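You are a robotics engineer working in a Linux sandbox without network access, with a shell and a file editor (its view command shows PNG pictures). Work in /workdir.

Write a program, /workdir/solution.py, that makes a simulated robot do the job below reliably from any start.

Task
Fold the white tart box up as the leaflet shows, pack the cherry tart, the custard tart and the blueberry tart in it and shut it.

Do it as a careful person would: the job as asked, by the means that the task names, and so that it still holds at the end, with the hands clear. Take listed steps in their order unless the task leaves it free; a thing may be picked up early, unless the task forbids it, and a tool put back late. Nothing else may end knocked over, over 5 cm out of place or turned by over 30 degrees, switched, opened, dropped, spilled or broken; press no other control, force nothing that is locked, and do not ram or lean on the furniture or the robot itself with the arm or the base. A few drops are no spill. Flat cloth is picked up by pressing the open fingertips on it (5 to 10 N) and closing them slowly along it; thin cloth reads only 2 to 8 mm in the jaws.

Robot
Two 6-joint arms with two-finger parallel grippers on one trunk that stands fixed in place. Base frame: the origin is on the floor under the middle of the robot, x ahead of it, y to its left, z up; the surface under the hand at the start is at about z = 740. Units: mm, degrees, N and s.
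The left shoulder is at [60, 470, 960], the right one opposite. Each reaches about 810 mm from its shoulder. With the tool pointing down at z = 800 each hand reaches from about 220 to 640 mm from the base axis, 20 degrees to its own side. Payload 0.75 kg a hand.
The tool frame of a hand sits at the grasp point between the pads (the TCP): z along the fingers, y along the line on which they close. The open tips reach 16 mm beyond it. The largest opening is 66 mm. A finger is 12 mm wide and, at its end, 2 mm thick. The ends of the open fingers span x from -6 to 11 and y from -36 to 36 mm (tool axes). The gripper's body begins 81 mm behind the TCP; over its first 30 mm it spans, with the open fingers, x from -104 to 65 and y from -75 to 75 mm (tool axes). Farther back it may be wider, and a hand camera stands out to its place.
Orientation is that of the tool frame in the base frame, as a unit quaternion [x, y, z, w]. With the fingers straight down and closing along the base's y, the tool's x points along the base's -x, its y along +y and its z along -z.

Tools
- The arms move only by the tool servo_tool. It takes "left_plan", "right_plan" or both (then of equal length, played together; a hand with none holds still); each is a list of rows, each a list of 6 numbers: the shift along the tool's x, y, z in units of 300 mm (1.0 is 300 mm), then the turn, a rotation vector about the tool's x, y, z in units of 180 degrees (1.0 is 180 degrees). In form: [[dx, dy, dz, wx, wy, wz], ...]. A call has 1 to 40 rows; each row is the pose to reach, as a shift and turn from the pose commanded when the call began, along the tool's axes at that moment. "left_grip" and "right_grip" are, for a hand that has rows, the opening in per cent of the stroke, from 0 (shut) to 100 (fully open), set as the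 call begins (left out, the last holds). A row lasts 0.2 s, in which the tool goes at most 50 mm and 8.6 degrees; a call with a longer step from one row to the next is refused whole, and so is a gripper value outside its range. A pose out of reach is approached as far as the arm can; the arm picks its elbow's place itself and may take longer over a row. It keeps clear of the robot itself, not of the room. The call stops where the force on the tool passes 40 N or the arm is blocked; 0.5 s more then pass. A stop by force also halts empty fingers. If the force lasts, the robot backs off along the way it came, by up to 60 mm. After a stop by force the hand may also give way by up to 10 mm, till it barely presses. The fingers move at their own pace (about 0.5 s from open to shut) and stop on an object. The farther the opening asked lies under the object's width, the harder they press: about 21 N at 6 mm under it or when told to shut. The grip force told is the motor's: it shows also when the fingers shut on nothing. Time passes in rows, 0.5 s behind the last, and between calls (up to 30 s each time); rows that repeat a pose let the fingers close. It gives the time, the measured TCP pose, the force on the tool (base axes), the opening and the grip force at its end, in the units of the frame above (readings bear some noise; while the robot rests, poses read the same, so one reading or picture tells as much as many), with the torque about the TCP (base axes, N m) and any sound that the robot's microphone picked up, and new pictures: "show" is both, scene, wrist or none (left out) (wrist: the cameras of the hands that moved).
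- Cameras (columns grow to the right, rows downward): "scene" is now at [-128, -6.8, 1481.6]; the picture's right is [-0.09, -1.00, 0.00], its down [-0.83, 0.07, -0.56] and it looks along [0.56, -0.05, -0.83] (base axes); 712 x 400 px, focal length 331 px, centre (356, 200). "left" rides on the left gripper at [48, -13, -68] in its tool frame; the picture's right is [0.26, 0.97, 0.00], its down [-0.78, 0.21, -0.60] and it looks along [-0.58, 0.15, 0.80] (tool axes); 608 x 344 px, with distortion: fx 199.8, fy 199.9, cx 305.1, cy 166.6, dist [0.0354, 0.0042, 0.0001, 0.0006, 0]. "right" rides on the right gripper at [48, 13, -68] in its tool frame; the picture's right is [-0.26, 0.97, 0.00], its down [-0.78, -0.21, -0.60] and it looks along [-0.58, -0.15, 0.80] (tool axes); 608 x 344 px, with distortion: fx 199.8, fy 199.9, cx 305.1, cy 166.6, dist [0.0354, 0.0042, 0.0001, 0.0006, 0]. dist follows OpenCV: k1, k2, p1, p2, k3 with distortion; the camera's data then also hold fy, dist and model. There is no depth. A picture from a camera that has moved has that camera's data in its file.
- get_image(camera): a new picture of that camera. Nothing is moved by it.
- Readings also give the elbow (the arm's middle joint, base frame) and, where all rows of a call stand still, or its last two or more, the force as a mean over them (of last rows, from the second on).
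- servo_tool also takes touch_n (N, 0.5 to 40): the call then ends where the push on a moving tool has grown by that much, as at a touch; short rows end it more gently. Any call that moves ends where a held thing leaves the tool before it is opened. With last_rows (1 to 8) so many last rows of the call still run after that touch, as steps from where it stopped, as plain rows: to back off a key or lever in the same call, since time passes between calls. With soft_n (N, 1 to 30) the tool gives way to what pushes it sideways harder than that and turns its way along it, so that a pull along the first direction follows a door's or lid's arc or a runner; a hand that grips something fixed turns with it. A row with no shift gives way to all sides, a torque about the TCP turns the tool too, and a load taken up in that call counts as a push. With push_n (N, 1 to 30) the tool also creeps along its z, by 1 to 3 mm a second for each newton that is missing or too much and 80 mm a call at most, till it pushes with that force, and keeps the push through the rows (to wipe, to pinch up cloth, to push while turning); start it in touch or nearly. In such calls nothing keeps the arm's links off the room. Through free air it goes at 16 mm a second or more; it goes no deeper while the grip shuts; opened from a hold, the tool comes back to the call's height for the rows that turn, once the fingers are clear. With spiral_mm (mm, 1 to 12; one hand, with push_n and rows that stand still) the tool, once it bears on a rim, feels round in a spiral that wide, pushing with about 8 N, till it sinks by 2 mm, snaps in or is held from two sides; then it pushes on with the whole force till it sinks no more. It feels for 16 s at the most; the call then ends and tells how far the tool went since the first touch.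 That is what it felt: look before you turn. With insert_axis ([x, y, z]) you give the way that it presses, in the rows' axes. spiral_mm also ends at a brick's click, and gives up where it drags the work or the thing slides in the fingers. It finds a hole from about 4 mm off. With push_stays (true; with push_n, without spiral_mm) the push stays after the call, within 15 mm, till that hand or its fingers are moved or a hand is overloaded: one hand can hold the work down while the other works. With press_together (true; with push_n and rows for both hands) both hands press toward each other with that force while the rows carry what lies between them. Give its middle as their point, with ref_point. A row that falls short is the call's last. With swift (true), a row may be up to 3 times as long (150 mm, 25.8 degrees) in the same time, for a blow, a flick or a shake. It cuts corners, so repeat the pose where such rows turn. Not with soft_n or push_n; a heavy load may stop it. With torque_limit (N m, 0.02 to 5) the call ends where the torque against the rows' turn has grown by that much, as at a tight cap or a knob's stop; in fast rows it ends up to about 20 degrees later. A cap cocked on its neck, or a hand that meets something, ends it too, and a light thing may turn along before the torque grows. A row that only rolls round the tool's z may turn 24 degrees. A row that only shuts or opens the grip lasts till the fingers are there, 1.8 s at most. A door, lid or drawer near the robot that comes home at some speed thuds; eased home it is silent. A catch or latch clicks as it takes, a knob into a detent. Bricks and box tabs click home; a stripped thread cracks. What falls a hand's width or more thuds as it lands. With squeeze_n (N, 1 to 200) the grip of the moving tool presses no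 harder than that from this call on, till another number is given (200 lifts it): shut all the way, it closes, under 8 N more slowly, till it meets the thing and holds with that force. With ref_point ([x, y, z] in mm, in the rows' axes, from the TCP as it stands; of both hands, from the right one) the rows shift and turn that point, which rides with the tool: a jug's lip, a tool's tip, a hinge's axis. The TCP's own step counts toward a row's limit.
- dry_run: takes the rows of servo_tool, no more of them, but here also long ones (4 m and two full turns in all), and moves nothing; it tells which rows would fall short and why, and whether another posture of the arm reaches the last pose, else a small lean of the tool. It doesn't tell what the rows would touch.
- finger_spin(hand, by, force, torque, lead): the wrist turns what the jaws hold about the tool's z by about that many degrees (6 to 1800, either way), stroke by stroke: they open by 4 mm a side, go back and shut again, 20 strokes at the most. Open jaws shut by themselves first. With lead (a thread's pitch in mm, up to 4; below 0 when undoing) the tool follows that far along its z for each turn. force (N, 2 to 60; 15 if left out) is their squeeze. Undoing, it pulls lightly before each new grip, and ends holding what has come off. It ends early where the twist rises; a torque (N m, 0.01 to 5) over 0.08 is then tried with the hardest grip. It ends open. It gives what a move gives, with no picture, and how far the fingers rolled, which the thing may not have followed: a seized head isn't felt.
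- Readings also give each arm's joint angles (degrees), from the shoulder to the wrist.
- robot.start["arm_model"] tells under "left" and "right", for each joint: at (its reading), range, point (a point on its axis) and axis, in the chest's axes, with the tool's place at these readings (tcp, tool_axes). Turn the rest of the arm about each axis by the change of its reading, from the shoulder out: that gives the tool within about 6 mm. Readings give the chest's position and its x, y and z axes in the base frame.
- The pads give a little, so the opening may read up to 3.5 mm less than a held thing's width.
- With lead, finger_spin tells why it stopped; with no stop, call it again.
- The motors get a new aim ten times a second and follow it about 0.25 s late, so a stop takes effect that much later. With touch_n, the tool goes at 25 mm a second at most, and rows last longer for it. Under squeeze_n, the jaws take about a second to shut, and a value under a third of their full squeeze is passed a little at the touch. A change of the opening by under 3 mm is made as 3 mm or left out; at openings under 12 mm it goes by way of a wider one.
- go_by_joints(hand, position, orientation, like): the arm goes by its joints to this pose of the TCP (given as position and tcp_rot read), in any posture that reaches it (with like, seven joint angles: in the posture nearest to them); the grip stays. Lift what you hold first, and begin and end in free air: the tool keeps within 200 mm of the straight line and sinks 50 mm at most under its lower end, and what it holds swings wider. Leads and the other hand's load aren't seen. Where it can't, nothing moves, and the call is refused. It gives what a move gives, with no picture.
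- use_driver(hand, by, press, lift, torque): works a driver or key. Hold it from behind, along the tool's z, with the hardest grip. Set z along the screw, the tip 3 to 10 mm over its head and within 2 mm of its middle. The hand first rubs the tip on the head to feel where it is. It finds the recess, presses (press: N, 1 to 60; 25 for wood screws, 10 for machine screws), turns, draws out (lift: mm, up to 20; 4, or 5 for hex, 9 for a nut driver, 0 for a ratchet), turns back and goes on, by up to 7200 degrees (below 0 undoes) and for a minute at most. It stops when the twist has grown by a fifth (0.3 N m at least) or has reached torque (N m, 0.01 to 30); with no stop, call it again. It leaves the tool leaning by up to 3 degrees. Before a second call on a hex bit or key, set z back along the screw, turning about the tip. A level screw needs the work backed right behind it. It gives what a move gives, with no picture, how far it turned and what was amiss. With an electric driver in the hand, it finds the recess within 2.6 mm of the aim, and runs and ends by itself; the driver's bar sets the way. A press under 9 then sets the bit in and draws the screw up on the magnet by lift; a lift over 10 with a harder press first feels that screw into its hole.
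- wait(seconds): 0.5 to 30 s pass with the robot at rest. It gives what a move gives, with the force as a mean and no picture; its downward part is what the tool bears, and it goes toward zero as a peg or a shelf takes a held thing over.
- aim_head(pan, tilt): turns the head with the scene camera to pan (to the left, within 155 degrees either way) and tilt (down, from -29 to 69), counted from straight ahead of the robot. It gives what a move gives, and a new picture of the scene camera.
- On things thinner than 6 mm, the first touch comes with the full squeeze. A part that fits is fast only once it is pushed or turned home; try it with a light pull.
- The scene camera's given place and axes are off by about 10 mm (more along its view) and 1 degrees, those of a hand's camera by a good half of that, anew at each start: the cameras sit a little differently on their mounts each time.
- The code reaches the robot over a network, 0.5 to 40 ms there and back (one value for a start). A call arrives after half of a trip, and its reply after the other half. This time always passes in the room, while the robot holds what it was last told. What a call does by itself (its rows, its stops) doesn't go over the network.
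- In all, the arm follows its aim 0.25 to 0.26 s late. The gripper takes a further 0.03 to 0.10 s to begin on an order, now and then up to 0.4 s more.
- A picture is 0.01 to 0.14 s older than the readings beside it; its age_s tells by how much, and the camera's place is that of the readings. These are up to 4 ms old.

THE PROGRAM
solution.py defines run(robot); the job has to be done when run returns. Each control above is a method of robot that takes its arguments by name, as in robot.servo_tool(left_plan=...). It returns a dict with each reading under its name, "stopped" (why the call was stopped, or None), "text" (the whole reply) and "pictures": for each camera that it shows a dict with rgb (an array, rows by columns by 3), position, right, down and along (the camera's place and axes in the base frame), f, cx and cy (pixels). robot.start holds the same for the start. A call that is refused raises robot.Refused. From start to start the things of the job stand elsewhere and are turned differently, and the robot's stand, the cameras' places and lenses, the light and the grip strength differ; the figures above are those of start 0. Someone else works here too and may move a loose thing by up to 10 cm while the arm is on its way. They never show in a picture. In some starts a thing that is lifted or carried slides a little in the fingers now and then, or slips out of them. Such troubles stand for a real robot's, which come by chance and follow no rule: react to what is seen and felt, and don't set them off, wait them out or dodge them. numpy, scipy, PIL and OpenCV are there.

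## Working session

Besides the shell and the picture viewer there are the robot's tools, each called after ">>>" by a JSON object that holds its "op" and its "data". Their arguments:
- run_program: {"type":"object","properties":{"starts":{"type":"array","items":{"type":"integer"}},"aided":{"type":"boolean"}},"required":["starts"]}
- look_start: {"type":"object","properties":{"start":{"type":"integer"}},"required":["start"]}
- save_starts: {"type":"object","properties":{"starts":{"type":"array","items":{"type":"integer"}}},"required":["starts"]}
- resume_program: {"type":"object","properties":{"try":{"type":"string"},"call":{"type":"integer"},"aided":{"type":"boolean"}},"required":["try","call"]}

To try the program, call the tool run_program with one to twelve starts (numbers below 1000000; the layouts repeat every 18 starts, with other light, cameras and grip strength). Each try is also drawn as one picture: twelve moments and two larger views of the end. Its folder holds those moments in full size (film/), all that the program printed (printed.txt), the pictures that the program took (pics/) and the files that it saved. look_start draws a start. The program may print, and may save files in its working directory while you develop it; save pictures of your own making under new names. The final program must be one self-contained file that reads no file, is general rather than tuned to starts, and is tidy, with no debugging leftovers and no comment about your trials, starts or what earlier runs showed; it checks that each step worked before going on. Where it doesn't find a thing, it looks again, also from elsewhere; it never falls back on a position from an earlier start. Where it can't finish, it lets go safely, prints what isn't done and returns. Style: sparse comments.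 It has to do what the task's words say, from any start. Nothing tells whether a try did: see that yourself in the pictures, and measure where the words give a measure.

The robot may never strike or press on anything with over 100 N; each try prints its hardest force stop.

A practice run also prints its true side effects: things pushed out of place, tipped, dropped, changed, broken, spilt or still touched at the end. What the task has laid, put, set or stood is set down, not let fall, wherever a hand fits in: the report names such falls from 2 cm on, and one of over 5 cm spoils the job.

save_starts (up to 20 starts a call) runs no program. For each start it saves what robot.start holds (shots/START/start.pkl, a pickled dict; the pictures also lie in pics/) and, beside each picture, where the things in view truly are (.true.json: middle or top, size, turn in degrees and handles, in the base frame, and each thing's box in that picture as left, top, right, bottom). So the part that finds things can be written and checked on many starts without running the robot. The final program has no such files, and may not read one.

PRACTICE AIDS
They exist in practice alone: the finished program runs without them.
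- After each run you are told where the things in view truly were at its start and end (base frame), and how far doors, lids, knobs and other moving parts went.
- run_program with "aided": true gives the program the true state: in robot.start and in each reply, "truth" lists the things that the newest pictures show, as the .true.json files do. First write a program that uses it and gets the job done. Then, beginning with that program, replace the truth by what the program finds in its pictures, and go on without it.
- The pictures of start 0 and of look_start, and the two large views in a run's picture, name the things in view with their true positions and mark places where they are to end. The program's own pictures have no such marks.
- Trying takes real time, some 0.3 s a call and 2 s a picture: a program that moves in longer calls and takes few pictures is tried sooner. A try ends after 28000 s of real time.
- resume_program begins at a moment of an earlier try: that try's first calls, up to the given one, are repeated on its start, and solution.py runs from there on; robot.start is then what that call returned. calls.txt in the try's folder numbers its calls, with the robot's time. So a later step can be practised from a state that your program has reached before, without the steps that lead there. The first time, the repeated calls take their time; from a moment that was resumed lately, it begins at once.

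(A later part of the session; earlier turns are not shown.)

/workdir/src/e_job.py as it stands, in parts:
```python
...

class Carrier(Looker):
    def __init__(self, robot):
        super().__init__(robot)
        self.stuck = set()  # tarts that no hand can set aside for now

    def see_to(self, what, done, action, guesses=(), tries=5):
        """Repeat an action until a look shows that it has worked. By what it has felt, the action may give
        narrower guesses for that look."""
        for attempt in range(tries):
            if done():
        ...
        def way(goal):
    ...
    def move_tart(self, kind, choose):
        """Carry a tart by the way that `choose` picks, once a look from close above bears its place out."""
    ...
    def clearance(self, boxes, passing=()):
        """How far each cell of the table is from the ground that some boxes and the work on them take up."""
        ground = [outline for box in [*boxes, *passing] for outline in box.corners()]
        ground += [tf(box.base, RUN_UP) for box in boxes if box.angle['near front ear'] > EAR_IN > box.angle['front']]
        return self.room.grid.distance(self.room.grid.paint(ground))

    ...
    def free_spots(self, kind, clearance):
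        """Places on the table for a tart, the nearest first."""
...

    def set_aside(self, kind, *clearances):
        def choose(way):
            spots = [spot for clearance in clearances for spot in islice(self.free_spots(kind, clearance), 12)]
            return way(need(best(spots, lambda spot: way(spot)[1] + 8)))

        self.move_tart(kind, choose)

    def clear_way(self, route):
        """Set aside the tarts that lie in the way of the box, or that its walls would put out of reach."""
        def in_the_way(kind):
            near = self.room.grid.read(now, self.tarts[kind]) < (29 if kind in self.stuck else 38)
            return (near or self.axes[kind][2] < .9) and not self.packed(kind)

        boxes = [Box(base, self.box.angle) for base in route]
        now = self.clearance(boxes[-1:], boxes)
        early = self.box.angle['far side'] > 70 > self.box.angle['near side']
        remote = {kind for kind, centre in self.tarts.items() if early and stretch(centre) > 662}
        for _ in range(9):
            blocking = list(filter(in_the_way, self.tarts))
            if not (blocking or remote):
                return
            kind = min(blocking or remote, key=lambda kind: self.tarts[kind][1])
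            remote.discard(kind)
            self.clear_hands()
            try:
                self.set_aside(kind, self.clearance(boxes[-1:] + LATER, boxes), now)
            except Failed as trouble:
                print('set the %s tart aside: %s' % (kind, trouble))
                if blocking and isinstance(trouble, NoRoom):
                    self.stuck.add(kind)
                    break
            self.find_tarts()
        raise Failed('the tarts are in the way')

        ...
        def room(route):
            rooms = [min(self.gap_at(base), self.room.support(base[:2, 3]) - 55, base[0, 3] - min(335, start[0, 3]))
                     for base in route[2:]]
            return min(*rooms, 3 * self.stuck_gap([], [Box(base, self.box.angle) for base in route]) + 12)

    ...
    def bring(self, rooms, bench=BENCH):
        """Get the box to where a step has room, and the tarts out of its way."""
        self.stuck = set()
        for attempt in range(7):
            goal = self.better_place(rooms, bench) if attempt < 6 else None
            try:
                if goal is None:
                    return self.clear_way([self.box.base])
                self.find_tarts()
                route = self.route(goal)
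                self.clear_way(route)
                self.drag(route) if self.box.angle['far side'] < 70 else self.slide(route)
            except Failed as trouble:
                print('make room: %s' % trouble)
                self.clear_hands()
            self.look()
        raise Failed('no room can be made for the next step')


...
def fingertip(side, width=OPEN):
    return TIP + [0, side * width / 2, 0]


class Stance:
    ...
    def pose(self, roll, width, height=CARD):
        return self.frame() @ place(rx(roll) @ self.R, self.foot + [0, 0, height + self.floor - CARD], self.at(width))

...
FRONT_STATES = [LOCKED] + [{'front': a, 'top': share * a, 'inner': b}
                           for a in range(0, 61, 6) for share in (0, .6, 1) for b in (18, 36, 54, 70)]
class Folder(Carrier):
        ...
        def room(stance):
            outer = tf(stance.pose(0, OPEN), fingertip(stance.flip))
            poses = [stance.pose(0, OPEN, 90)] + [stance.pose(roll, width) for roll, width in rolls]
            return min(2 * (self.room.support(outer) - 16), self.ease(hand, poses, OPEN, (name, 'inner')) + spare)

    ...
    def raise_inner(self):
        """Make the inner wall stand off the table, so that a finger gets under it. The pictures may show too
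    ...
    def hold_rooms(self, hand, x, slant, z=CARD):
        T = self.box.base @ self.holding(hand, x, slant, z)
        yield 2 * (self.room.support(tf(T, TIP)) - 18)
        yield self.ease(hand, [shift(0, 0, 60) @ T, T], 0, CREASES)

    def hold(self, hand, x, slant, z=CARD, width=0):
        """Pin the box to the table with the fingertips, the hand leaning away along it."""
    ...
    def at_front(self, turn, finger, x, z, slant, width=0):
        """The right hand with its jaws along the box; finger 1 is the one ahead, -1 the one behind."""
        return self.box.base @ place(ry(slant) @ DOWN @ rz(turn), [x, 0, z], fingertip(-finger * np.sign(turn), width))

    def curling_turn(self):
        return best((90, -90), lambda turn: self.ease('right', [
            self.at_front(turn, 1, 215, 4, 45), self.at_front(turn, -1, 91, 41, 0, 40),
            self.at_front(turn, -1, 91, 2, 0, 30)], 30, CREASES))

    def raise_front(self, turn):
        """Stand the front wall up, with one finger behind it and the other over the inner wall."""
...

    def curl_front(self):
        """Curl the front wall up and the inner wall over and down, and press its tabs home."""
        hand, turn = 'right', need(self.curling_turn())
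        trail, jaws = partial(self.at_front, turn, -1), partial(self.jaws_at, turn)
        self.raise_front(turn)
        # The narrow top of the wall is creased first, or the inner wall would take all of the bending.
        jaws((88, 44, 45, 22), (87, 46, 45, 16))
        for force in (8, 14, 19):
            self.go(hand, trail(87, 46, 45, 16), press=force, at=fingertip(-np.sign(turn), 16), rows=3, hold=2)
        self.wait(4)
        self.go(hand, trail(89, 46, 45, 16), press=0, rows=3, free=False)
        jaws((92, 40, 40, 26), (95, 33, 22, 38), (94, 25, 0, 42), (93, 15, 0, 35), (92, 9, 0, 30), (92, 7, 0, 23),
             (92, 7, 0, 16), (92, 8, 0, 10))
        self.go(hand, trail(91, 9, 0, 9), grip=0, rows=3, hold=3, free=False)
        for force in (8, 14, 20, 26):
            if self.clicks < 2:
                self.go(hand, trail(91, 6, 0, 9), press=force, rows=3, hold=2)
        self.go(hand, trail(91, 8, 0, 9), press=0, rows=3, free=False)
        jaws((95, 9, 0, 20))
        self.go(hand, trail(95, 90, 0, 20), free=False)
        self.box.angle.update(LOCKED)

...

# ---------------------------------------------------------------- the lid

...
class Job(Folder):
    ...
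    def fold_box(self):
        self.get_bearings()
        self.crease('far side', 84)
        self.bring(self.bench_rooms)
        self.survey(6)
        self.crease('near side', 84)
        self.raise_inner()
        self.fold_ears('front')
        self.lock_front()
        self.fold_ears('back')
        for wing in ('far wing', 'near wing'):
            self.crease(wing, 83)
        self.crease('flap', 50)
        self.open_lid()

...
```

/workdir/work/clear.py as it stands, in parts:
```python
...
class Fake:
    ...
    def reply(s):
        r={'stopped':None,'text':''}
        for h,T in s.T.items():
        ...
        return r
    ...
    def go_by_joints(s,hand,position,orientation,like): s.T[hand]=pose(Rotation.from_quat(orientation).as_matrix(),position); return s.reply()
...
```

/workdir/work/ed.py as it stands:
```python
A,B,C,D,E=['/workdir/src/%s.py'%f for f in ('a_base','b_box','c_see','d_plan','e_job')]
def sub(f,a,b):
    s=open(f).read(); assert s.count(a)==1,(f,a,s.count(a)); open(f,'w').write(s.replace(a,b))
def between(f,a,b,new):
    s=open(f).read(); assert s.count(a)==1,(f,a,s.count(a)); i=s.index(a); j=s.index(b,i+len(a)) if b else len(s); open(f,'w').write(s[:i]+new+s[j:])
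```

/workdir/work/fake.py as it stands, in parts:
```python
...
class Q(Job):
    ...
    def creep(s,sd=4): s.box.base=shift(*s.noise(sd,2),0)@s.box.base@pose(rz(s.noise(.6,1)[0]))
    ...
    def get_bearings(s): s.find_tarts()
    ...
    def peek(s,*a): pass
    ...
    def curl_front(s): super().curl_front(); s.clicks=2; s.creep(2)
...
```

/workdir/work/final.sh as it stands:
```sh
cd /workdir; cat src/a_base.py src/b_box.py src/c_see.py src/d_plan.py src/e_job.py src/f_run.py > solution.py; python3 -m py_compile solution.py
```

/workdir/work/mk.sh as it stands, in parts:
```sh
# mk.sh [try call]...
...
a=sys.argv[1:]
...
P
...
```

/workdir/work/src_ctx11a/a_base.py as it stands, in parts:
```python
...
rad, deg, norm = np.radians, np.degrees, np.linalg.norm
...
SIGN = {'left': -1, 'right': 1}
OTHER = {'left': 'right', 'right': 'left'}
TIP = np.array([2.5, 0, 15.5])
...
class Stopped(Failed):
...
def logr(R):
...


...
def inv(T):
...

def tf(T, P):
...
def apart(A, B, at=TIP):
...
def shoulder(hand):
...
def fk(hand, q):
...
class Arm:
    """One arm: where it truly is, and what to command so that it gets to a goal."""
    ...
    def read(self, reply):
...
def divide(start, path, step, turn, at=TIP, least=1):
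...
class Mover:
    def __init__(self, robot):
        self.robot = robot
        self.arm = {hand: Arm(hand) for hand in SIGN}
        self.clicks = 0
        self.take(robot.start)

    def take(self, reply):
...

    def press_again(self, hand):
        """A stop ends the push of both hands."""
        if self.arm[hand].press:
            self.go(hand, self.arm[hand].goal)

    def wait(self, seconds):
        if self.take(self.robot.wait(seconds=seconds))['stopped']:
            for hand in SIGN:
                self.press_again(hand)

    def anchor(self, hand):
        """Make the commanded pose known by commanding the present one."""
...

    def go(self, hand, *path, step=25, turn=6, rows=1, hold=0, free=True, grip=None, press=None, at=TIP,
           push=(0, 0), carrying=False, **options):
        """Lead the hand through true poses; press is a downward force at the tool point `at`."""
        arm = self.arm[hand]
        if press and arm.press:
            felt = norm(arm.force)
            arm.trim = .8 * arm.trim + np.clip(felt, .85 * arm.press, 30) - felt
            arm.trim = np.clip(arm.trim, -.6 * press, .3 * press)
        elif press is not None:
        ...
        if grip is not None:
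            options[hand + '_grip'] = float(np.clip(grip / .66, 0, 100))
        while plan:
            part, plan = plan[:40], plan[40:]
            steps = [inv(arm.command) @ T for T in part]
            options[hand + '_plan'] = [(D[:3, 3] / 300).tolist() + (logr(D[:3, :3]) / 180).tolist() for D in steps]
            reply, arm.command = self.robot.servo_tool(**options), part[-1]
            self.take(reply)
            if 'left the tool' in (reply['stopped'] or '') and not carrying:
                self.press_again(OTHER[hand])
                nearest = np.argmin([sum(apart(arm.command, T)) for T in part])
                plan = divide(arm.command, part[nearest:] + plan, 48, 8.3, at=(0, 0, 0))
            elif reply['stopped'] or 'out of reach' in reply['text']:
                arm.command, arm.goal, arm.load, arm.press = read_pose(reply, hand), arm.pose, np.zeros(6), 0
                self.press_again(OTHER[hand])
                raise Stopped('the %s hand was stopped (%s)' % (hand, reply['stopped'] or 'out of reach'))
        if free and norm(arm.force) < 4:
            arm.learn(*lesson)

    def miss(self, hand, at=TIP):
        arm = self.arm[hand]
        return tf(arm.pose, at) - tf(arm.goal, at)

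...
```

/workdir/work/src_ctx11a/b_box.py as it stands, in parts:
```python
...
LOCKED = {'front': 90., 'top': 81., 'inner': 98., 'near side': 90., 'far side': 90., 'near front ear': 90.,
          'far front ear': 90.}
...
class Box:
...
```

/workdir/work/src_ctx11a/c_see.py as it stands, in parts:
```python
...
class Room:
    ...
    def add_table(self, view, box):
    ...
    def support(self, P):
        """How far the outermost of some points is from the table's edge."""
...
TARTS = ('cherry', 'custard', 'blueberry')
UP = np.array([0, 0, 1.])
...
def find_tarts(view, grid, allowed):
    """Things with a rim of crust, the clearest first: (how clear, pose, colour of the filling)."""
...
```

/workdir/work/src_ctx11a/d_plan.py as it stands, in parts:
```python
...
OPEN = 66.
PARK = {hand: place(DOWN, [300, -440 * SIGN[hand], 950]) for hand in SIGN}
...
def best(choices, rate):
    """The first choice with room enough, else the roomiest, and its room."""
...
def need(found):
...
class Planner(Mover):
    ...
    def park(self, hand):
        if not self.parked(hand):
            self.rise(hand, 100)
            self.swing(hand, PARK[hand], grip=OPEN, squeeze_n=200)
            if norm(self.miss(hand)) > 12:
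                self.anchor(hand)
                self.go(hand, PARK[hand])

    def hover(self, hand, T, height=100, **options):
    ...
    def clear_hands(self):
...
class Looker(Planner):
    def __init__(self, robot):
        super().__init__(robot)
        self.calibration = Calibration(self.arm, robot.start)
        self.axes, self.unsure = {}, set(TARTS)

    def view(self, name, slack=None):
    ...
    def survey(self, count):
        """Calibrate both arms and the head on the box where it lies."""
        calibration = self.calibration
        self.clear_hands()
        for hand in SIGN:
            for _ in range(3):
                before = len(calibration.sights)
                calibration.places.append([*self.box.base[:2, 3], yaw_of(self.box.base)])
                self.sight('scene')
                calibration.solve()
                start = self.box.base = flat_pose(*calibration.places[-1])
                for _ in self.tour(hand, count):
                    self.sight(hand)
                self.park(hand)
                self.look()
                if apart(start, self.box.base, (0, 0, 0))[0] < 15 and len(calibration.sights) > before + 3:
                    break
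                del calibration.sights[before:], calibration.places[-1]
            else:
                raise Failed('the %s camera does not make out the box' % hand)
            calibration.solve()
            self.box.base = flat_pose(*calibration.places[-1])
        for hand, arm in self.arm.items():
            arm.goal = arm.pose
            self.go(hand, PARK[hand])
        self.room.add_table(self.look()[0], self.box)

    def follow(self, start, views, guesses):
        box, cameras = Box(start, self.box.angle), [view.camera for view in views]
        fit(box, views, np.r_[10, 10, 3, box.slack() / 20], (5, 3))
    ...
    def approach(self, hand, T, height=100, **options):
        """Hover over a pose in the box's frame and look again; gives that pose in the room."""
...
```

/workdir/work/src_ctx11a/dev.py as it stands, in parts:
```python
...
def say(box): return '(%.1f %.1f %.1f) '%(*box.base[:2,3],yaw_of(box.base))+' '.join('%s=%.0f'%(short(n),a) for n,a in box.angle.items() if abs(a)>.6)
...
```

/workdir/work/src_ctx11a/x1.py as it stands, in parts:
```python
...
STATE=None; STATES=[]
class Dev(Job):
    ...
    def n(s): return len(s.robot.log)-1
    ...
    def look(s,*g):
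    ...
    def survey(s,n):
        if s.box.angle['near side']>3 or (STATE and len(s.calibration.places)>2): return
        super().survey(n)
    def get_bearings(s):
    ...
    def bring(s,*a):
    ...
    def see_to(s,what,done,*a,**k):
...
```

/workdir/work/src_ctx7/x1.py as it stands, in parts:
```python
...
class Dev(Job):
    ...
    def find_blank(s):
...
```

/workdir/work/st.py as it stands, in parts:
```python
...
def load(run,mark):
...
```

```bash
cd /workdir && python3 - <<'P'
exec(open('work/ed.py').read())
between(A,"    def press_again(self, hand):","    def go(self, hand, *path","""    def anchor(self):
        \"\"\"Make the commanded poses known by commanding the present ones; a stop leaves them some mm off.\"\"\"
        for hand, arm in self.arm.items():
            T = arm.command = fk(hand, arm.q)
            with suppress(self.robot.Refused):
                self.take(self.robot.go_by_joints(hand=hand, position=T[:3, 3].tolist(),
                                                  orientation=Rotation.from_matrix(T[:3, :3]).as_quat().tolist(),
                                                  like=np.insert(arm.q, 2, 0).tolist()))

    def press_again(self, hand):
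        \"\"\"A stop ends the push of both hands.\"\"\"
        if self.arm[hand].press:
            self.go(hand, self.arm[hand].goal)

    def wait(self, seconds):
        if self.take(self.robot.wait(seconds=seconds))['stopped']:
            self.anchor()
            for hand in SIGN:
                self.press_again(hand)

""")
between(A,"            if 'left the tool' in (reply['stopped'] or '') and not carrying:","        if free and norm(arm.force) < 4:","""            if reply['stopped'] or 'out of reach' in reply['text']:
                self.anchor()
                if carrying or 'left the tool' not in (reply['stopped'] or ''):
                    arm.goal, arm.load, arm.press = arm.pose, np.zeros(6), 0
                    self.press_again(OTHER[hand])
                    raise Stopped('the %s hand was stopped (%s)' % (hand, reply['stopped'] or 'out of reach'))
                self.press_again(OTHER[hand])
                nearest = np.argmin([sum(apart(arm.command, T)) for T in part])
                plan = divide(arm.command, part[nearest:] + plan, 48, 8.3, at=(0, 0, 0))
""")
sub(D,"""            if norm(self.miss(hand)) > 12:
                self.anchor(hand)
                self.go(hand, PARK[hand])
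""","")
sub(D,"""        for hand in SIGN:
            self.anchor(hand)
        view = self.find_blank()
""","""        self.anchor()
        for arm in self.arm.values():
            arm.goal = arm.pose
        view = self.find_blank()
""")
# relay
between(E,"    def set_aside(self, kind, *clearances):","    def clear_way(","""    def set_aside(self, kind, *clearances):
        \"\"\"Put a tart on free ground, or where the other hand can take it over.\"\"\"
        def choose(way):
            rate = lambda spot: way(spot)[1] + 8
            found = best([spot for some in clearances for spot in islice(self.free_spots(kind, some), 12)], rate)
            if found[1] < -27 and not shared(self.tarts[kind]):
                found = best(islice(filter(shared, self.free_spots(kind, self.clearance([self.box]))), 12), rate)
            return way(need(found))

        self.move_tart(kind, choose)

""")
sub(E,"""class Carrier(Looker):
""","""def shared(spot):
    return all(norm(spot - shoulder(hand)[:2]) < 650 for hand in SIGN)


class Carrier(Looker):
""")
# tabs
between(E,"    def curl_front(self):","# ---------------------------------------------------------------- the lid","""    def curl_front(self, turn):
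        \"\"\"Curl the front wall up and the inner wall over and down.\"\"\"
        hand, trail, jaws = 'right', partial(self.at_front, turn, -1), partial(self.jaws_at, turn)
        self.raise_front(turn)
        # The narrow top of the wall is creased first, or the inner wall would take all of the bending.
        jaws((88, 44, 45, 22), (87, 46, 45, 16))
        for force in (8, 14, 19):
            self.go(hand, trail(87, 46, 45, 16), press=force, at=fingertip(-np.sign(turn), 16), rows=3, hold=2)
        self.wait(4)
        self.go(hand, trail(89, 46, 45, 16), press=0, rows=3, free=False)
        jaws((92, 40, 40, 26), (95, 33, 22, 38), (94, 25, 0, 42))

    def seat_tabs(self, turn):
        \"\"\"Squeeze the foot of the double wall, which brings the tabs over their slots, and pull it down.\"\"\"
        hand, trail, jaws = 'right', partial(self.at_front, turn, -1), partial(self.jaws_at, turn)
        jaws((93, 15, 0, 35), (92, 9, 0, 30), (92, 7, 0, 23), (92, 7, 0, 16), (92, 8, 0, 10))
        self.go(hand, trail(91, 9, 0, 9), grip=0, rows=3, hold=3, free=False)
        for force in (8, 14, 20, 26):
            if self.clicks < 2:
                self.go(hand, trail(91, 6, 0, 9), press=force, rows=3, hold=2)
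        self.go(hand, trail(91, 8, 0, 9), press=0, rows=3, free=False)
        jaws((95, 9, 0, 20))
        self.go(hand, trail(95, 90, 0, 20), free=False)
        self.box.angle.update(LOCKED)

    def press_top(self):
        self.clear_hands()
        self.hold('right', 86, 20, 55, OPEN)
        for force in (22, 27, 30):
            if self.clicks < 2:
                self.go('right', self.arm['right'].goal, press=force, rows=4, hold=3)
        self.clear_hands()

    def lock_front(self):
        def rooms():
            yield self.room.support(tf(self.box.base, [92, 0, 0])) - 33
            yield from self.hold_rooms('left', -50, 30)
            yield self.curling_turn()[1]

        def action(attempt):
            curled = self.box.angle['inner'] > 85
            if curled and attempt % 2:
                return self.press_top()
            if attempt > 1 and not curled:
                self.raise_inner()
            self.bring(rooms)
            self.hold('left', -50, 30, width=30)
            turn = need(self.curling_turn())
            if curled:
                T = self.approach('right', inv(self.box.base) @ self.at_front(turn, -1, 99, 25, 0, 42), grip=42)
                self.go('right', T, step=15)
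            else:
                self.curl_front(turn)
            self.seat_tabs(turn)

        self.see_to('lock the front wall', lambda: self.clicks > 1, action, [FRONT_STATES], 8)
        self.box.angle.update(LOCKED)
        self.clear_hands()


""")
sub(E,"""        if self.clicks < 2:
            print('Not sure: the tabs of the inner wall were not heard to click home.')
""","")
# survey wherever the box comes to stand far from the surveyed places
sub(E,"""                if goal is None:
                    return self.clear_way([self.box.base])
""","""                if goal is None:
                    self.clear_way([self.box.base])
                    if min(norm(self.box.base[:2, 3] - known[:2]) for known in self.calibration.places) > 160:
                        self.survey(6)
                    return
""")
sub(E,"""        self.bring(self.bench_rooms)
        self.survey(6)
""","""        self.bring(self.bench_rooms)
        if self.surveys < 2:
            self.survey(6)
""")
sub(D,"""        self.axes, self.unsure = {}, set(TARTS)
""","""        self.axes, self.unsure, self.surveys = {}, set(TARTS), 0
""")
sub(D,"""        self.room.add_table(self.look()[0], self.box)

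    def follow""","""        self.room.add_table(self.look()[0], self.box)
        self.surveys += 1

    def follow""")
sub('/workdir/src/x1.py',"""        if s.box.angle['near side']>3 or (STATE and len(s.calibration.places)>2): return
        super().survey(n)""","""        if STATE and (s.box.angle['near side']>3 or len(s.calibration.places)>2): return
        print('  survey',s.n(),say(s.box)); super().survey(n)""")
P
sed -n '/def go(self/,/def miss/p' src/a_base.py; cat work/fake.py | head -90
```

```text
    def go(self, hand, *path, step=25, turn=6, rows=1, hold=0, free=True, grip=None, press=None, at=TIP,
           push=(0, 0), carrying=False, **options):
        """Lead the hand through true poses; press is a downward force at the tool point `at`."""
        arm = self.arm[hand]
        if press and arm.press:
            felt = norm(arm.force)
            arm.trim = .8 * arm.trim + np.clip(felt, .85 * arm.press, 30) - felt
            arm.trim = np.clip(arm.trim, -.6 * press, .3 * press)
        elif press is not None:
            arm.trim = 0
        if press is not None:
            arm.press = press
        load = arm.load if press is None else np.r_[push, -press - arm.trim, at]
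        free = free and not load[:3].any() and not arm.load[:3].any()
        if press:
            rows = max(rows, int(abs(arm.solve(path[-1]) - arm.solve(arm.goal)).max() / 5 / len(path)))
        commands, lesson = arm.commands(divide(arm.goal, path, step, turn, least=rows), load, free)
        plan = divide(arm.command, commands, 48, 8.3, at=(0, 0, 0)) + commands[-1:] * hold
        if grip is not None:
            options[hand + '_grip'] = float(np.clip(grip / .66, 0, 100))
        while plan:
            part, plan = plan[:40], plan[40:]
            steps = [inv(arm.command) @ T for T in part]
            options[hand + '_plan'] = [(D[:3, 3] / 300).tolist() + (logr(D[:3, :3]) / 180).tolist() for D in steps]
            reply, arm.command = self.robot.servo_tool(**options), part[-1]
            self.take(reply)
            if reply['stopped'] or 'out of reach' in reply['text']:
                self.anchor()
                if carrying or 'left the tool' not in (reply['stopped'] or ''):
                    arm.goal, arm.load, arm.press = arm.pose, np.zeros(6), 0
                    self.press_again(OTHER[hand])
                    raise Stopped('the %s hand was stopped (%s)' % (hand, reply['stopped'] or 'out of reach'))
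                self.press_again(OTHER[hand])
                nearest = np.argmin([sum(apart(arm.command, T)) for T in part])
                plan = divide(arm.command, part[nearest:] + plan, 48, 8.3, at=(0, 0, 0))
        if free and norm(arm.force) < 4:
            arm.learn(*lesson)

    def miss(self, hand, at=TIP):
import sys,types,io,contextlib
exec(open('work/hd.py').read())
for f in ('d_plan','e_job'): exec(compile(open('/workdir/src/%s.py'%f).read(),'/workdir/src/%s.py'%f,'exec'))
class Q(Job):
    # seed 0: exact; seeds 1..99: creep and vision noise; from 100: layout shaken too
    def __init__(s,k,seed=0):
        Mover.__init__=lambda s,r: None; Calibration.__init__=lambda *a: None
        s.arm={h:Arm(h) for h in SIGN}; s.clicks=0; super().__init__(types.SimpleNamespace(start=None)); s.robot=types.SimpleNamespace(Refused=KeyboardInterrupt)
        st,b,T=shot(k); s.box=b; s.out=[]; s.worst={}; s.what='start'; s.rng=np.random.default_rng(seed*100+k); s.seed=seed; s.n=0
        for h,a in s.arm.items(): a.goal=PARK[h]; a.width=66; a.grip_force=0; a.q=ik(h,a.goal)
        p=st['pictures']['scene']; v=View(p,told_pose(p),(15,1.5)); fit(Box(b.base),[v],np.r_[[.001]*3,b.slack()],(12,8,4,3,2))
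        if PARKED.get(k): v=View(*PARKED[k],(1,1))
        d=shift(*s.noise(4,2),0); v.camera=d@v.camera; b.base=d@b.base
        s.room.add_table(v,b); s.room.add_leaflet(v,b)
        s.true={n:np.array(T[n+' tart']['centre'][:2])+d[:2,3] for n in TARTS}
        if seed>=100:
            for _ in range(200):
                B=shift(*s.noise(30,2),0)@b.base@pose(rz(s.noise(7,1)[0])); c={n:x+s.noise(35,2) for n,x in s.true.items()}; cl=s.clearance([Box(B)]); P=np.array(list(c.values()))
                if s.gap_at(B)>-10 and s.room.support(Box(B).rims())>-5 and s.room.grid.read(cl,P).min()>35 and s.room.support(P)>35 and stretch(P).max()<690 and P[:,0].min()>260 and s.room.gap(np.c_[P,[TABLE]*3])>50 and min(norm(P-np.roll(P,1,0),axis=1))>65:
                    b.base=B; s.true=c; break
        s.out.append('[%.0f %.0f %.0f]'%(*b.base[:2,3],yaw_of(b.base))+' '.join('%s(%.0f,%.0f)'%(n[:2],*x) for n,x in s.true.items())+' |')
    def noise(s,sd,n): return s.rng.normal(0,sd*(s.seed>0),n)
    def creep(s,sd=4): s.box.base=shift(*s.noise(sd,2),0)@s.box.base@pose(rz(s.noise(.6,1)[0]))
    def wait(s,t): pass
    def anchor(s,h): pass
    def get_bearings(s): s.find_tarts()
    def survey(s,n): s.clear_hands()
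    def view(s,n): pass
    def look(s,*a): pass
    def follow(s,b,*a): return 1,s.box
    def peek(s,*a): pass
    def note_tarts(s,v,kinds,*a):
        for k in kinds: s.tarts[k]=s.true[k].copy(); s.axes[k]=UP; s.unsure=s.unsure-{k}
    def settle(s,*a): pass
    def insist(s,*a,**k): pass
    def box_at(s,b):
        inn=[k for k in s.tarts if s.packed(k)]; super().box_at(b); s.true.update({k:s.tarts[k].copy() for k in inn})
    def carry(s,kind,hand,pick,put):
        s.n+=1; s.out.append('%s:%s(%.0f,%.0f)%d/%d'%(kind[:2],hand[0],*tf(put,PAD)[:2],*[round(deg(np.arccos(-T[2,2]))) for T in (pick,put)])); super().carry(kind,hand,pick,put); s.true[kind]=tf(put,PAD)[:2]+s.noise(2.5,2)
    def moved(s,r,t): s.box_at(r[-1]); s.creep(2); s.out.append('%s[%.0f %.0f %.0f g%.0f]'%(t,*r[-1][:2,3],yaw_of(r[-1]),min(s.gap_at(b) for b in r)+18))
    def slide(s,r): super().slide(r); s.moved(r,'')
    def drag(s,r): super().drag(r); s.moved(r,'drag')
    def see_to(s,what,*a,**k): s.what=what; s.out.append(''.join(w[0] for w in what.split()[2:]).upper()); super().see_to(what,*a,**k)
    def lift_edge(s,h,n,q): super().lift_edge(h,n,q); s.box.angle.update({'inner':18} if n=='inner' else {n:28}); s.creep()
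    def fold_over(s,h,n): super().fold_over(h,n); s.box.angle[n]=(90+s.noise(2,1)[0]) if n!='flap' else 60; s.creep(2); s.box.angle.update({e:-36. for e in CREASES if PANELS[e][0]==n})
    def twist_ear(s,h,n): super().twist_ear(h,n); s.box.angle[n]=87; s.creep(2); return True
    def lift_lid(s): super().lift_lid(); s.box.angle['back']=18; s.creep(1)
    def curl_front(s): super().curl_front(); s.clicks=2; s.creep(2)
    def pack_tarts(s): s.what='pack'; s.out.append('P'); super().pack_tarts()
    def go(s,h,*path,grip=None,press=None,squeeze_n=None,**k):
        a=s.arm[h]
        if grip is not None: a.width=45 if squeeze_n==3 else grip
        if press is not None: a.press=press
        for T in divide(a.goal,path,30,10):
            q=ik(h,T)
            if q is None: raise Failed('REACH')
            P=tf(T,block_points(hand_blocks(h,a.width)))
            for t,m in (('j',min((q-Q_MIN).min(),(Q_MAX-q).min(),q[4]-8,q[2]-20)-3),('deck',block_gap(DECK,P)-12),('leaf',s.room.gap(P)-10)):
                if m<s.worst.get((s.what,t),0): s.worst[s.what,t]=m
        a.goal=T; a.q=q
PARKED={}
def ev(a):
    t=time.time(); s=Q(*a); f=io.StringIO(); bad=''
    with contextlib.redirect_stdout(f):
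        s.do()
    msgs=f.getvalue().split('\n')[:-1]; bad=''.join(m for m in msgs if 'Not done' in m); msgs=[m for m in msgs if not m.startswith(('Not done','The box is'))]; w={'%s %s'%k:round(v) for k,v in s.worst.items() if v<-2}
    return a,bad,s.n,'%d:%d t%.0f '%(*a,time.time()-t)+' '.join(s.out)[:700]+' '+bad+('\n      '+str(w) if w else '')+''.join('\n      %dx %s'%(msgs.count(m),m) for m in dict.fromkeys(msgs)),len(msgs)
if __name__=='__main__':
    import multiprocessing as mp
    # fake.py seeds layouts [-v]
    seeds=eval('[%s]'%sys.argv[1]) if len(sys.argv)>1 else [0]; ks=eval('[%s]'%sys.argv[2]) if len(sys.argv)>2 else range(18); R=[]
    for r in mp.Pool(int(__import__('os').environ.get('NP',2))).imap(ev,[(k,sd) for sd in seeds for k in ks]):
        R.append(r)
        if r[1] or r[4] or '-v' in sys.argv: print(r[3],flush=True)
    print('failed',[r[0] for r in R if r[1]],'of',len(R),'carries',np.mean([r[2] for r in R]))
```

```bash
cd /workdir && python3 - <<'P'
exec(open('work/ed.py').read())
sub(E,"""        self.see_to('lock the front wall', lambda: self.clicks > 1""","""        self.clicks = 0
        self.see_to('lock the front wall', lambda: self.clicks > 1""")
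F='/workdir/work/fake.py'
sub(F,"    def anchor(s,h): pass\n    def get_bearings(s): s.find_tarts()\n    def survey(s,n): s.clear_hands()\n","    def anchor(s): pass\n    def get_bearings(s): s.calibration.places=[]; s.survey(8); s.find_tarts()\n    def survey(s,n): s.clear_hands(); s.calibration.places.append(s.box.base[:3,3].copy()); s.surveys+=1; s.out.append('SV')\n")
sub(F,"    def curl_front(s): super().curl_front(); s.clicks=2; s.creep(2)","    def seat_tabs(s,t): super().seat_tabs(t); s.clicks=2; s.creep(2)")
P
cat work/s_normal.py; cat > src/s.py <<'P'
def script(s):
    if STATE[1]==463:
        s.lock_front(); s.peek('end')
    else:
        s.box.angle.update(top=75,inner=104); s.bring=lambda *a: None
        s.press_top=lambda: None
        s.lock_front(); s.peek('end')
P
bash work/mk.sh 079_start72 463 079_start72 521 && echo ok
```

```text
def script(s): s.do()
ok
```

>>> {"op": "resume_program", "data": {"try": "079_start72", "call": 463, "aided": true}}

```text
start 72: the program ran to its end; ended at 924 s after 58 calls; force stops 0; side effects: none; picture: runs/080_start72/film.png
truly, at the start (base frame, mm): white tart box middle [405.0, 266.0, 741.0], turned 67.0 degrees; cherry tart middle [355.0, 37.0, 751.0], turned 77.0 degrees; white tart box inside top [404.0, 267.0, 743.0], turned 67.0 degrees; custard tart middle [522.0, -59.0, 751.0], turned 163.0 degrees; blueberry tart middle [615.0, 45.0, 751.0], turned -29.0 degrees; white tart box right side middle [449.0, 368.0, 741.0], turned to -0.0 degrees (shut 90.0, open 0.0); leaflet middle [589.0, 468.0, 873.0], turned -38.0 degrees; white tart box right back ear middle [343.0, 413.0, 741.0], turned to 0.0 degrees (shut 90.0, open 0.0); white tart box back wall middle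 [299.0, 312.0, 741.0], turned to -0.0 degrees (shut 90.0, open 0.0); white tart box right front ear middle [555.0, 322.0, 741.0], turned to -0.0 degrees (shut 90.0, open 0.0); white tart box front wall middle [512.0, 220.0, 741.0], turned to -0.0 degrees (shut 90.0, open 0.0); white tart box left side middle [361.0, 165.0, 741.0], turned to -0.0 degrees (shut 90.0, open 0.0); white tart box wall top middle [539.0, 209.0, 741.0], turned to -0.0 degrees (shut 90.0, open 0.0); white tart box left back ear middle [256.0, 211.0, 741.0], turned to 0.0 degrees (shut 90.0, open 0.0); white tart box inner wall middle [566.0, 197.0, 741.0], turned to -0.0 degrees (shut 90.0, open 0.0); white tart box left front ear middle [467.0, 119.0, 741.0], turned to -0.0 degrees (shut 90.0, open 0.0)
truly, at the end (base frame, mm): white tart box middle [402.0, -22.0, 742.0], turned 10.0 degrees; cherry tart middle [533.0, -252.0, 751.0], turned 37.0 degrees; white tart box inside top [402.0, -20.0, 743.0], turned 10.0 degrees; custard tart middle [594.0, -180.0, 751.0], turned 153.0 degrees; blueberry tart middle [649.0, 206.0, 751.0], turned -35.0 degrees; white tart box lid flap middle [345.0, 305.0, 742.0], turned to 0.0 degrees (shut 90.0, open 0.0); leaflet middle [589.0, 468.0, 873.0], turned -38.0 degrees; white tart box lid middle [363.0, 201.0, 741.0], turned to 0.0 degrees (shut 90.0, open 0.0); white tart box left lid wing middle [264.0, 187.0, 742.0], turned to 0.1 degrees (shut 90.0, open 0.0); white tart box right lid wing middle [461.0, 222.0, 742.0], turned to 0.0 degrees (shut 90.0, open 0.0); white tart box left front ear middle [363.0, -116.0, 768.0], turned to 89.6 degrees (shut 90.0, open 0.0); white tart box wall top middle [417.0, -107.0, 795.0], turned to 81.6 degrees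 (shut 90.0, open 0.0); white tart box front wall middle [418.0, -110.0, 768.0], turned to 89.5 degrees (shut 90.0, open 0.0); white tart box inner wall middle [416.0, -103.0, 769.0], turned to 97.6 degrees (shut 90.0, open 0.0); white tart box left back ear middle [285.0, 70.0, 768.0], turned to -31.6 degrees (shut 90.0, open 0.0); white tart box back wall middle [382.0, 92.0, 741.0], turned to -0.0 degrees (shut 90.0, open 0.0)
truly, parts that move: white tart box right side turns from 90 (shut) to 0 (open) degrees: -0 at the start, -0 to 157.3 on the way, 90 at the end; white tart box right back ear turns from 90 (shut) to 0 (open) degrees: 0 at the start, -66.6 to 0.5 on the way, -35.8 at the end; white tart box back wall turns from 90 (shut) to 0 (open) degrees: -0 at the start, -0.1 to 0.4 on the way, -0 at the end; white tart box right front ear turns from 90 (shut) to 0 (open) degrees: -0 at the start, -66.7 to 149.3 on the way, 89.6 at the end; white tart box front wall turns from 90 (shut) to 0 (open) degrees: -0 at the start, -0.2 to 90.8 on the way, 89.5 at the end; white tart box left side turns from 90 (shut) to 0 (open) degrees: -0 at the start, -0 to 159 on the way, 90 at the end; white tart box wall top turns from 90 (shut) to 0 (open) degrees: -0 at the start, -0 to 97.6 on the way, 81.6 at the end; white tart box left back ear turns from 90 (shut) to 0 (open) degrees: 0 at the start, -72.1 to 0.4 on the way, -31.6 at the end
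state 079_start72 463
== 463 lock the front wall t0
# 3 (401 -23 -81) err [-4.  -7.8 -1.2] sh0.72
# 10 (401 -23 -81) err [-0.5 -6.9 -1.2] sh0.74
  NOTE 30 stopped in row 5 (right hand): the held thing left the tool
  NOTE 42 heard: click, click stopped in row 4 (right hand): the held thing left the tool
# 51 (403 -23 -80) fro=90 top=82 inn=98 ns=90 nfe=90 fs=90 ffe=90 err [-2.8 -6.4 -1.2] sh0.81
    58 end d(-7 3 0.9)
calls 58 real 165
```

>>> {"op": "resume_program", "data": {"try": "079_start72", "call": 521, "aided": true}}

```text
start 72: the program ran to its end; ended at 986 s after 39 calls; force stops 0; side effects: none; picture: runs/081_start72/film.png
truly, at the start (base frame, mm): white tart box middle [405.0, 266.0, 741.0], turned 67.0 degrees; cherry tart middle [355.0, 37.0, 751.0], turned 77.0 degrees; white tart box inside top [404.0, 267.0, 743.0], turned 67.0 degrees; custard tart middle [522.0, -59.0, 751.0], turned 163.0 degrees; blueberry tart middle [615.0, 45.0, 751.0], turned -29.0 degrees; white tart box right side middle [449.0, 368.0, 741.0], turned to -0.0 degrees (shut 90.0, open 0.0); leaflet middle [589.0, 468.0, 873.0], turned -38.0 degrees; white tart box right back ear middle [343.0, 413.0, 741.0], turned to 0.0 degrees (shut 90.0, open 0.0); white tart box back wall middle [299.0, 312.0, 741.0], turned to -0.0 degrees (shut 90.0, open 0.0); white tart box right front ear middle [555.0, 322.0, 741.0], turned to -0.0 degrees (shut 90.0, open 0.0); white tart box front wall middle [512.0, 220.0, 741.0], turned to -0.0 degrees (shut 90.0, open 0.0); white tart box left side middle [361.0, 165.0, 741.0], turned to -0.0 degrees (shut 90.0, open 0.0); white tart box wall top middle [539.0, 209.0, 741.0], turned to -0.0 degrees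 (shut 90.0, open 0.0); white tart box left back ear middle [256.0, 211.0, 741.0], turned to 0.0 degrees (shut 90.0, open 0.0); white tart box inner wall middle [566.0, 197.0, 741.0], turned to -0.0 degrees (shut 90.0, open 0.0); white tart box left front ear middle [467.0, 119.0, 741.0], turned to -0.0 degrees (shut 90.0, open 0.0)
truly, at the end (base frame, mm): white tart box middle [402.0, -21.0, 742.0], turned 10.0 degrees; cherry tart middle [533.0, -252.0, 751.0], turned 37.0 degrees; white tart box inside top [401.0, -19.0, 743.0], turned 10.0 degrees; custard tart middle [594.0, -180.0, 751.0], turned 153.0 degrees; blueberry tart middle [649.0, 206.0, 751.0], turned -35.0 degrees; white tart box lid flap middle [344.0, 306.0, 742.0], turned to 0.0 degrees (shut 90.0, open 0.0); leaflet middle [589.0, 468.0, 873.0], turned -38.0 degrees; white tart box lid middle [363.0, 202.0, 741.0], turned to -0.0 degrees (shut 90.0, open 0.0); white tart box left lid wing middle [263.0, 188.0, 742.0], turned to 0.1 degrees (shut 90.0, open 0.0); white tart box right lid wing middle [461.0, 223.0, 742.0], turned to 0.0 degrees (shut 90.0, open 0.0); white tart box wall top middle [417.0, -105.0, 795.0], turned to 80.9 degrees (shut 90.0, open 0.0); white tart box front wall middle [417.0, -109.0, 768.0], turned to 89.5 degrees (shut 90.0, open 0.0); white tart box inner wall middle [416.0, -102.0, 769.0], turned to 98.2 degrees (shut 90.0, open 0.0); white tart box left back ear middle [285.0, 71.0, 768.0], turned to -31.6 degrees (shut 90.0, open 0.0); white tart box back wall middle [382.0, 93.0, 742.0], turned to -0.0 degrees (shut 90.0, open 0.0); white tart box right back ear middle [482.0, 105.0, 768.0], turned to -35.7 degrees (shut 90.0, open 0.0)
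truly, parts that move: white tart box right side turns from 90 (shut) to 0 (open) degrees: -0 at the start, -0 to 90 on the way, 90 at the end; white tart box right back ear turns from 90 (shut) to 0 (open) degrees: 0 at the start, -35.8 to 0 on the way, -35.7 at the end; white tart box back wall turns from 90 (shut) to 0 (open) degrees: -0 at the start, -0 to 0.1 on the way, -0 at the end; white tart box right front ear turns from 90 (shut) to 0 (open) degrees: -0 at the start, -0 to 96.8 on the way, 89.6 at the end; white tart box front wall turns from 90 (shut) to 0 (open) degrees: -0 at the start, -0 to 90.8 on the way, 89.5 at the end; white tart box left side turns from 90 (shut) to 0 (open) degrees: -0 at the start, -0 to 90 on the way, 90 at the end; white tart box wall top turns from 90 (shut) to 0 (open) degrees: -0 at the start, -0 to 97.3 on the way, 80.9 at the end; white tart box left back ear turns from 90 (shut) to 0 (open) degrees: 0 at the start, -31.6 to 0 on the way, -31.6 at the end
state 079_start72 521
== 521 lock the front wall t0
# 3 (403 -22 -80) err [-3.3 -8.3 -1.2] sh0.80 SAW top=75/70 SAW inn=104/108
# 12 (403 -22 -80) err [-2.2 -6.8 -1.1] sh0.80 SAW top=75/70 SAW inn=104/108
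  NOTE 19 stopped in row 3 (right hand): the held thing left the tool
  NOTE 28 heard: click, click
# 32 (403 -22 -80) fro=90 top=81 inn=98 ns=90 nfe=90 fs=90 ffe=90 err [-2.7 -6.3 -1.4] sh0.80
    39 end d(-7 2 1.2)
calls 39 real 124
```

```bash
cd /workdir && cat > work/i4.py <<'P'
exec(open('work/hd.py').read())
def miss(e,h):
    A=Arm(h); A.cal=e['cal'][h]; A.read(e); g=e['goal'][h]
    return '%s%s F%.0f w%.0f/%.0f'%((tf(A.pose,TIP)-tf(g,TIP)).round().astype(int),logr(A.pose[:3,:3]@g[:3,:3].T).round(1),norm(A.force),A.width,A.grip_force)
for a in sys.argv[1:]:
    r,i,j=a.split(':'); L=pickle.load(open('runs/%s/log.pkl'%r,'rb'))
    for k in range(int(i),int(j)):
        e=L[k]
        if 'left_position' in e: print(k,e['call'][:6],e['clock'],'R',miss(e,'right'),' L',miss(e,'left'),(e['stopped'] or '')[:18])
P
OMP_NUM_THREADS=1 python3 work/i4.py 080_start72:27:57
cat > work/i5.py <<'P'
import sys
src=open('work/fake.py').read().split("if __name__")[0]; exec(src)
import zlib
M=pickle.load(open('runs/079_start72/marks.pkl','rb')); d=pickle.loads(zlib.decompress(M[243]))
s=Q(0); s.box=Box(*d['box']); s.tarts=dict(d['tarts']); s.true={k:v.copy() for k,v in s.tarts.items()}; s.axes={k:UP for k in TARTS}; s.unsure=set()
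s.room.outline=d['room'][0]; s.room.edge,s.room.obstacle=map(np.float32,d['room'][1:]); s.room.lean=d['lean']; s.calibration.places=[s.box.base[:3,3].copy()]; s.out=[]
t=time.time(); print(s.tarts); s.bring(s.bench_rooms); print(s.out,time.time()-t)
P
OMP_NUM_THREADS=1 python3 work/i5.py
```

```text
27 servo_ 874.8 R [ 8 -6  1][-0.3 -0.4 -1. ] F16 w17/8  L [ 2  0 -1][-0.2  0.2  0.3] F18 w30/0 
28 servo_ 876.3 R [ 8 -8 -2][-0.4 -0.4 -1. ] F18 w17/8  L [ 2  0 -1][-0.2  0.2  0.3] F19 w30/0 
29 wait 880.9 R [ 8 -8 -3][-0.6  0.  -1.4] F18 w17/8  L [ 2  0 -1][-0.1  0.   0.1] F19 w30/0 
30 servo_ 882.8 R [ 7 -5  3][ 0.3 -0.3 -1. ] F5 w16/2  L [ 1  0 -1][-0.1  0.   0.1] F5 w30/0 stopped in row 5 (
31 go_by_ 883.5 R [ 7 -5  3][ 0.3 -0.3 -1. ] F3 w16/2  L [ 1 -1 -1][-0.1  0.  -0. ] F7 w30/0 
32 go_by_ 884.3 R [ 7 -5  2][ 0.3 -0.3 -1.1] F6 w16/2  L [ 1 -1 -1][-0.1  0.  -0. ] F7 w30/0 
33 servo_ 885.0 R [ 7 -5  2][ 0.3 -0.3 -1.1] F5 w16/2  L [ 2  0 -1][-0.  -0.1  0. ] F16 w30/0 
34 servo_ 886.4 R [ 6 -4  4][ 0.6 -0.6 -0.7] F3 w15/1  L [ 2  0 -1][-0.  -0.1  0. ] F19 w30/0 
35 servo_ 887.9 R [ 5 -1  4][ 0.4 -0.4 -0.5] F2 w26/1  L [ 2  0 -1][-0.  -0.1  0. ] F18 w30/0 
36 servo_ 889.9 R [2 0 3][ 0.2 -0.2 -0.5] F3 w38/0  L [ 2  0 -1][-0.  -0.1  0. ] F20 w30/0 
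37 servo_ 892.0 R [1 2 2][ 0.1 -0.3 -0.1] F4 w43/1  L [ 2  0 -1][-0.  -0.1  0. ] F19 w30/0 
38 servo_ 893.5 R [1 3 3][ 0.5 -0.4  0.2] F4 w35/2  L [ 2  0 -1][-0.  -0.1  0. ] F19 w30/0 
39 servo_ 895.6 R [1 2 3][ 0.3 -0.2  0.2] F2 w30/2  L [ 2  0 -1][-0.   0.   0.2] F21 w30/0 
40 servo_ 897.2 R [1 3 5][ 0.4 -0.3  0.2] F3 w24/10  L [ 2  0 -1][-0.   0.1  0.1] F20 w30/0 
41 servo_ 898.7 R [1 3 5][ 0.6 -0.4  0.2] F4 w18/15  L [ 2  0 -1][-0.   0.1  0.1] F19 w30/0 
42 servo_ 900.6 R [1 2 2][ 0.4 -0.5  0.2] F1 w10/1  L [ 2  0 -1][-0.   0.2  0.3] F5 w30/0 stopped in row 4 (
43 go_by_ 901.3 R [1 2 2][ 0.4 -0.5  0.2] F1 w10/1  L [ 2 -1  0][-0.1 -0.1  0. ] F5 w30/0 
44 go_by_ 902.1 R [0 2 0][ 0.3 -0.4  0.2] F3 w10/2  L [ 2 -1  0][-0.1 -0.1  0. ] F5 w30/0 
45 servo_ 902.8 R [-1  2  0][ 0.2 -0.4  0.3] F3 w10/1  L [2 0 0][-0.1 -0.1  0.2] F17 w30/0 
46 servo_ 903.6 R [-1  1  0][ 0.1 -0.2  0.3] F1 w10/1  L [ 2  0 -1][-0.1 -0.1  0.2] F17 w30/0 
47 servo_ 905.7 R [-1  1  0][-0.  -0.1  0.3] F3 w8/33  L [2 0 0][-0.1 -0.1  0.2] F18 w30/0 
48 servo_ 907.2 R [-1  1  0][ 0.1 -0.1  0.4] F5 w8/33  L [ 2  0 -1][-0.  -0.2  0.2] F18 w30/0 
49 servo_ 908.8 R [0 1 2][ 0.1 -0.  -0.2] F1 w20/0  L [ 2  0 -1][-0.  -0.2  0.2] F19 w30/0 
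50 servo_ 910.5 R [-1  0  1][ 0.1 -0.  -0.1] F1 w20/0  L [ 2  0 -1][-0.  -0.2  0.2] F19 w30/0 
53 servo_ 913.8 R [ 0  1 -1][-0.2 -0.2 -0.1] F3 w20/0  L [ 2  0 -1][-0.  -0.2  0.2] F19 w30/0 
54 servo_ 916.8 R [1 1 0][ 0.1 -0.2  0.2] F2 w66/0  L [ 2  0 -1][-0.  -0.2  0.2] F19 w30/0 
55 servo_ 918.3 R [1 1 0][ 0.1 -0.2  0.2] F1 w66/0  L [ 2 -1  2][-0.4 -0.2 -0.1] F2 w30/0 
56 servo_ 920.0 R [1 1 0][ 0.1 -0.2  0.2] F1 w66/0  L [ 1 -1  1][-0.2 -0.2 -0.1] F2 w30/0 
{'blueberry': array([559.5,  57. ]), 'custard': array([ 586., -190.]), 'cherry': array([ 528. , -259.5])}
['bl:l(450,30)24/24', 'bl:r(625,-140)24/24', '[435 20 -70 g31]', 'SV'] 14.15022611618042
```

```bash
cd /workdir && cp work/s_normal.py src/s.py && cp -r src work/src_ctx11b
OMP_NUM_THREADS=1 timeout 570 python3 work/fake.py 0,1 '*range(18)' 2>&1 | cut -c1-420
```

```text
failed [] of 36 carries 5.138888888888889
```

```bash
cd /workdir && bash work/final.sh && wc -l solution.py && awk 'length>120 {print FNR}' solution.py; grep -n "open(\|pickle\|truth\|import " solution.py; tail -25 solution.py; cp solution.py work/final_v1.py
```

```text
2099 solution.py
1:from contextlib import suppress
2:from functools import partial
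3:from itertools import islice, product
5:import cv2
6:import numpy as np
7:from scipy.ndimage import map_coordinates
8:from scipy.optimize import least_squares
9:from scipy.spatial.transform import Rotation
        self.lock_front()
        self.fold_ears('back')
        for wing in ('far wing', 'near wing'):
            self.crease(wing, 83)
        self.crease('flap', 50)
        self.open_lid()

    def shut_box(self):
        self.see_to('shut the lid', self.is_shut, self.close_lid, LID_STATES, 4)

    def do(self):
        stages = {'fold the box': self.fold_box, 'pack the tarts': self.pack_tarts, 'shut the box': self.shut_box}
        for i, stage in enumerate(stages.values()):
            try:
                stage()
            except Exception as trouble:
                print('Not done: %s (%s).' % (', '.join(list(stages)[i:]), trouble))
                with suppress(Exception):
                    self.clear_hands()
                return
        print('The box is folded, packed and shut.')


def run(robot):
    Job(robot).do()
```

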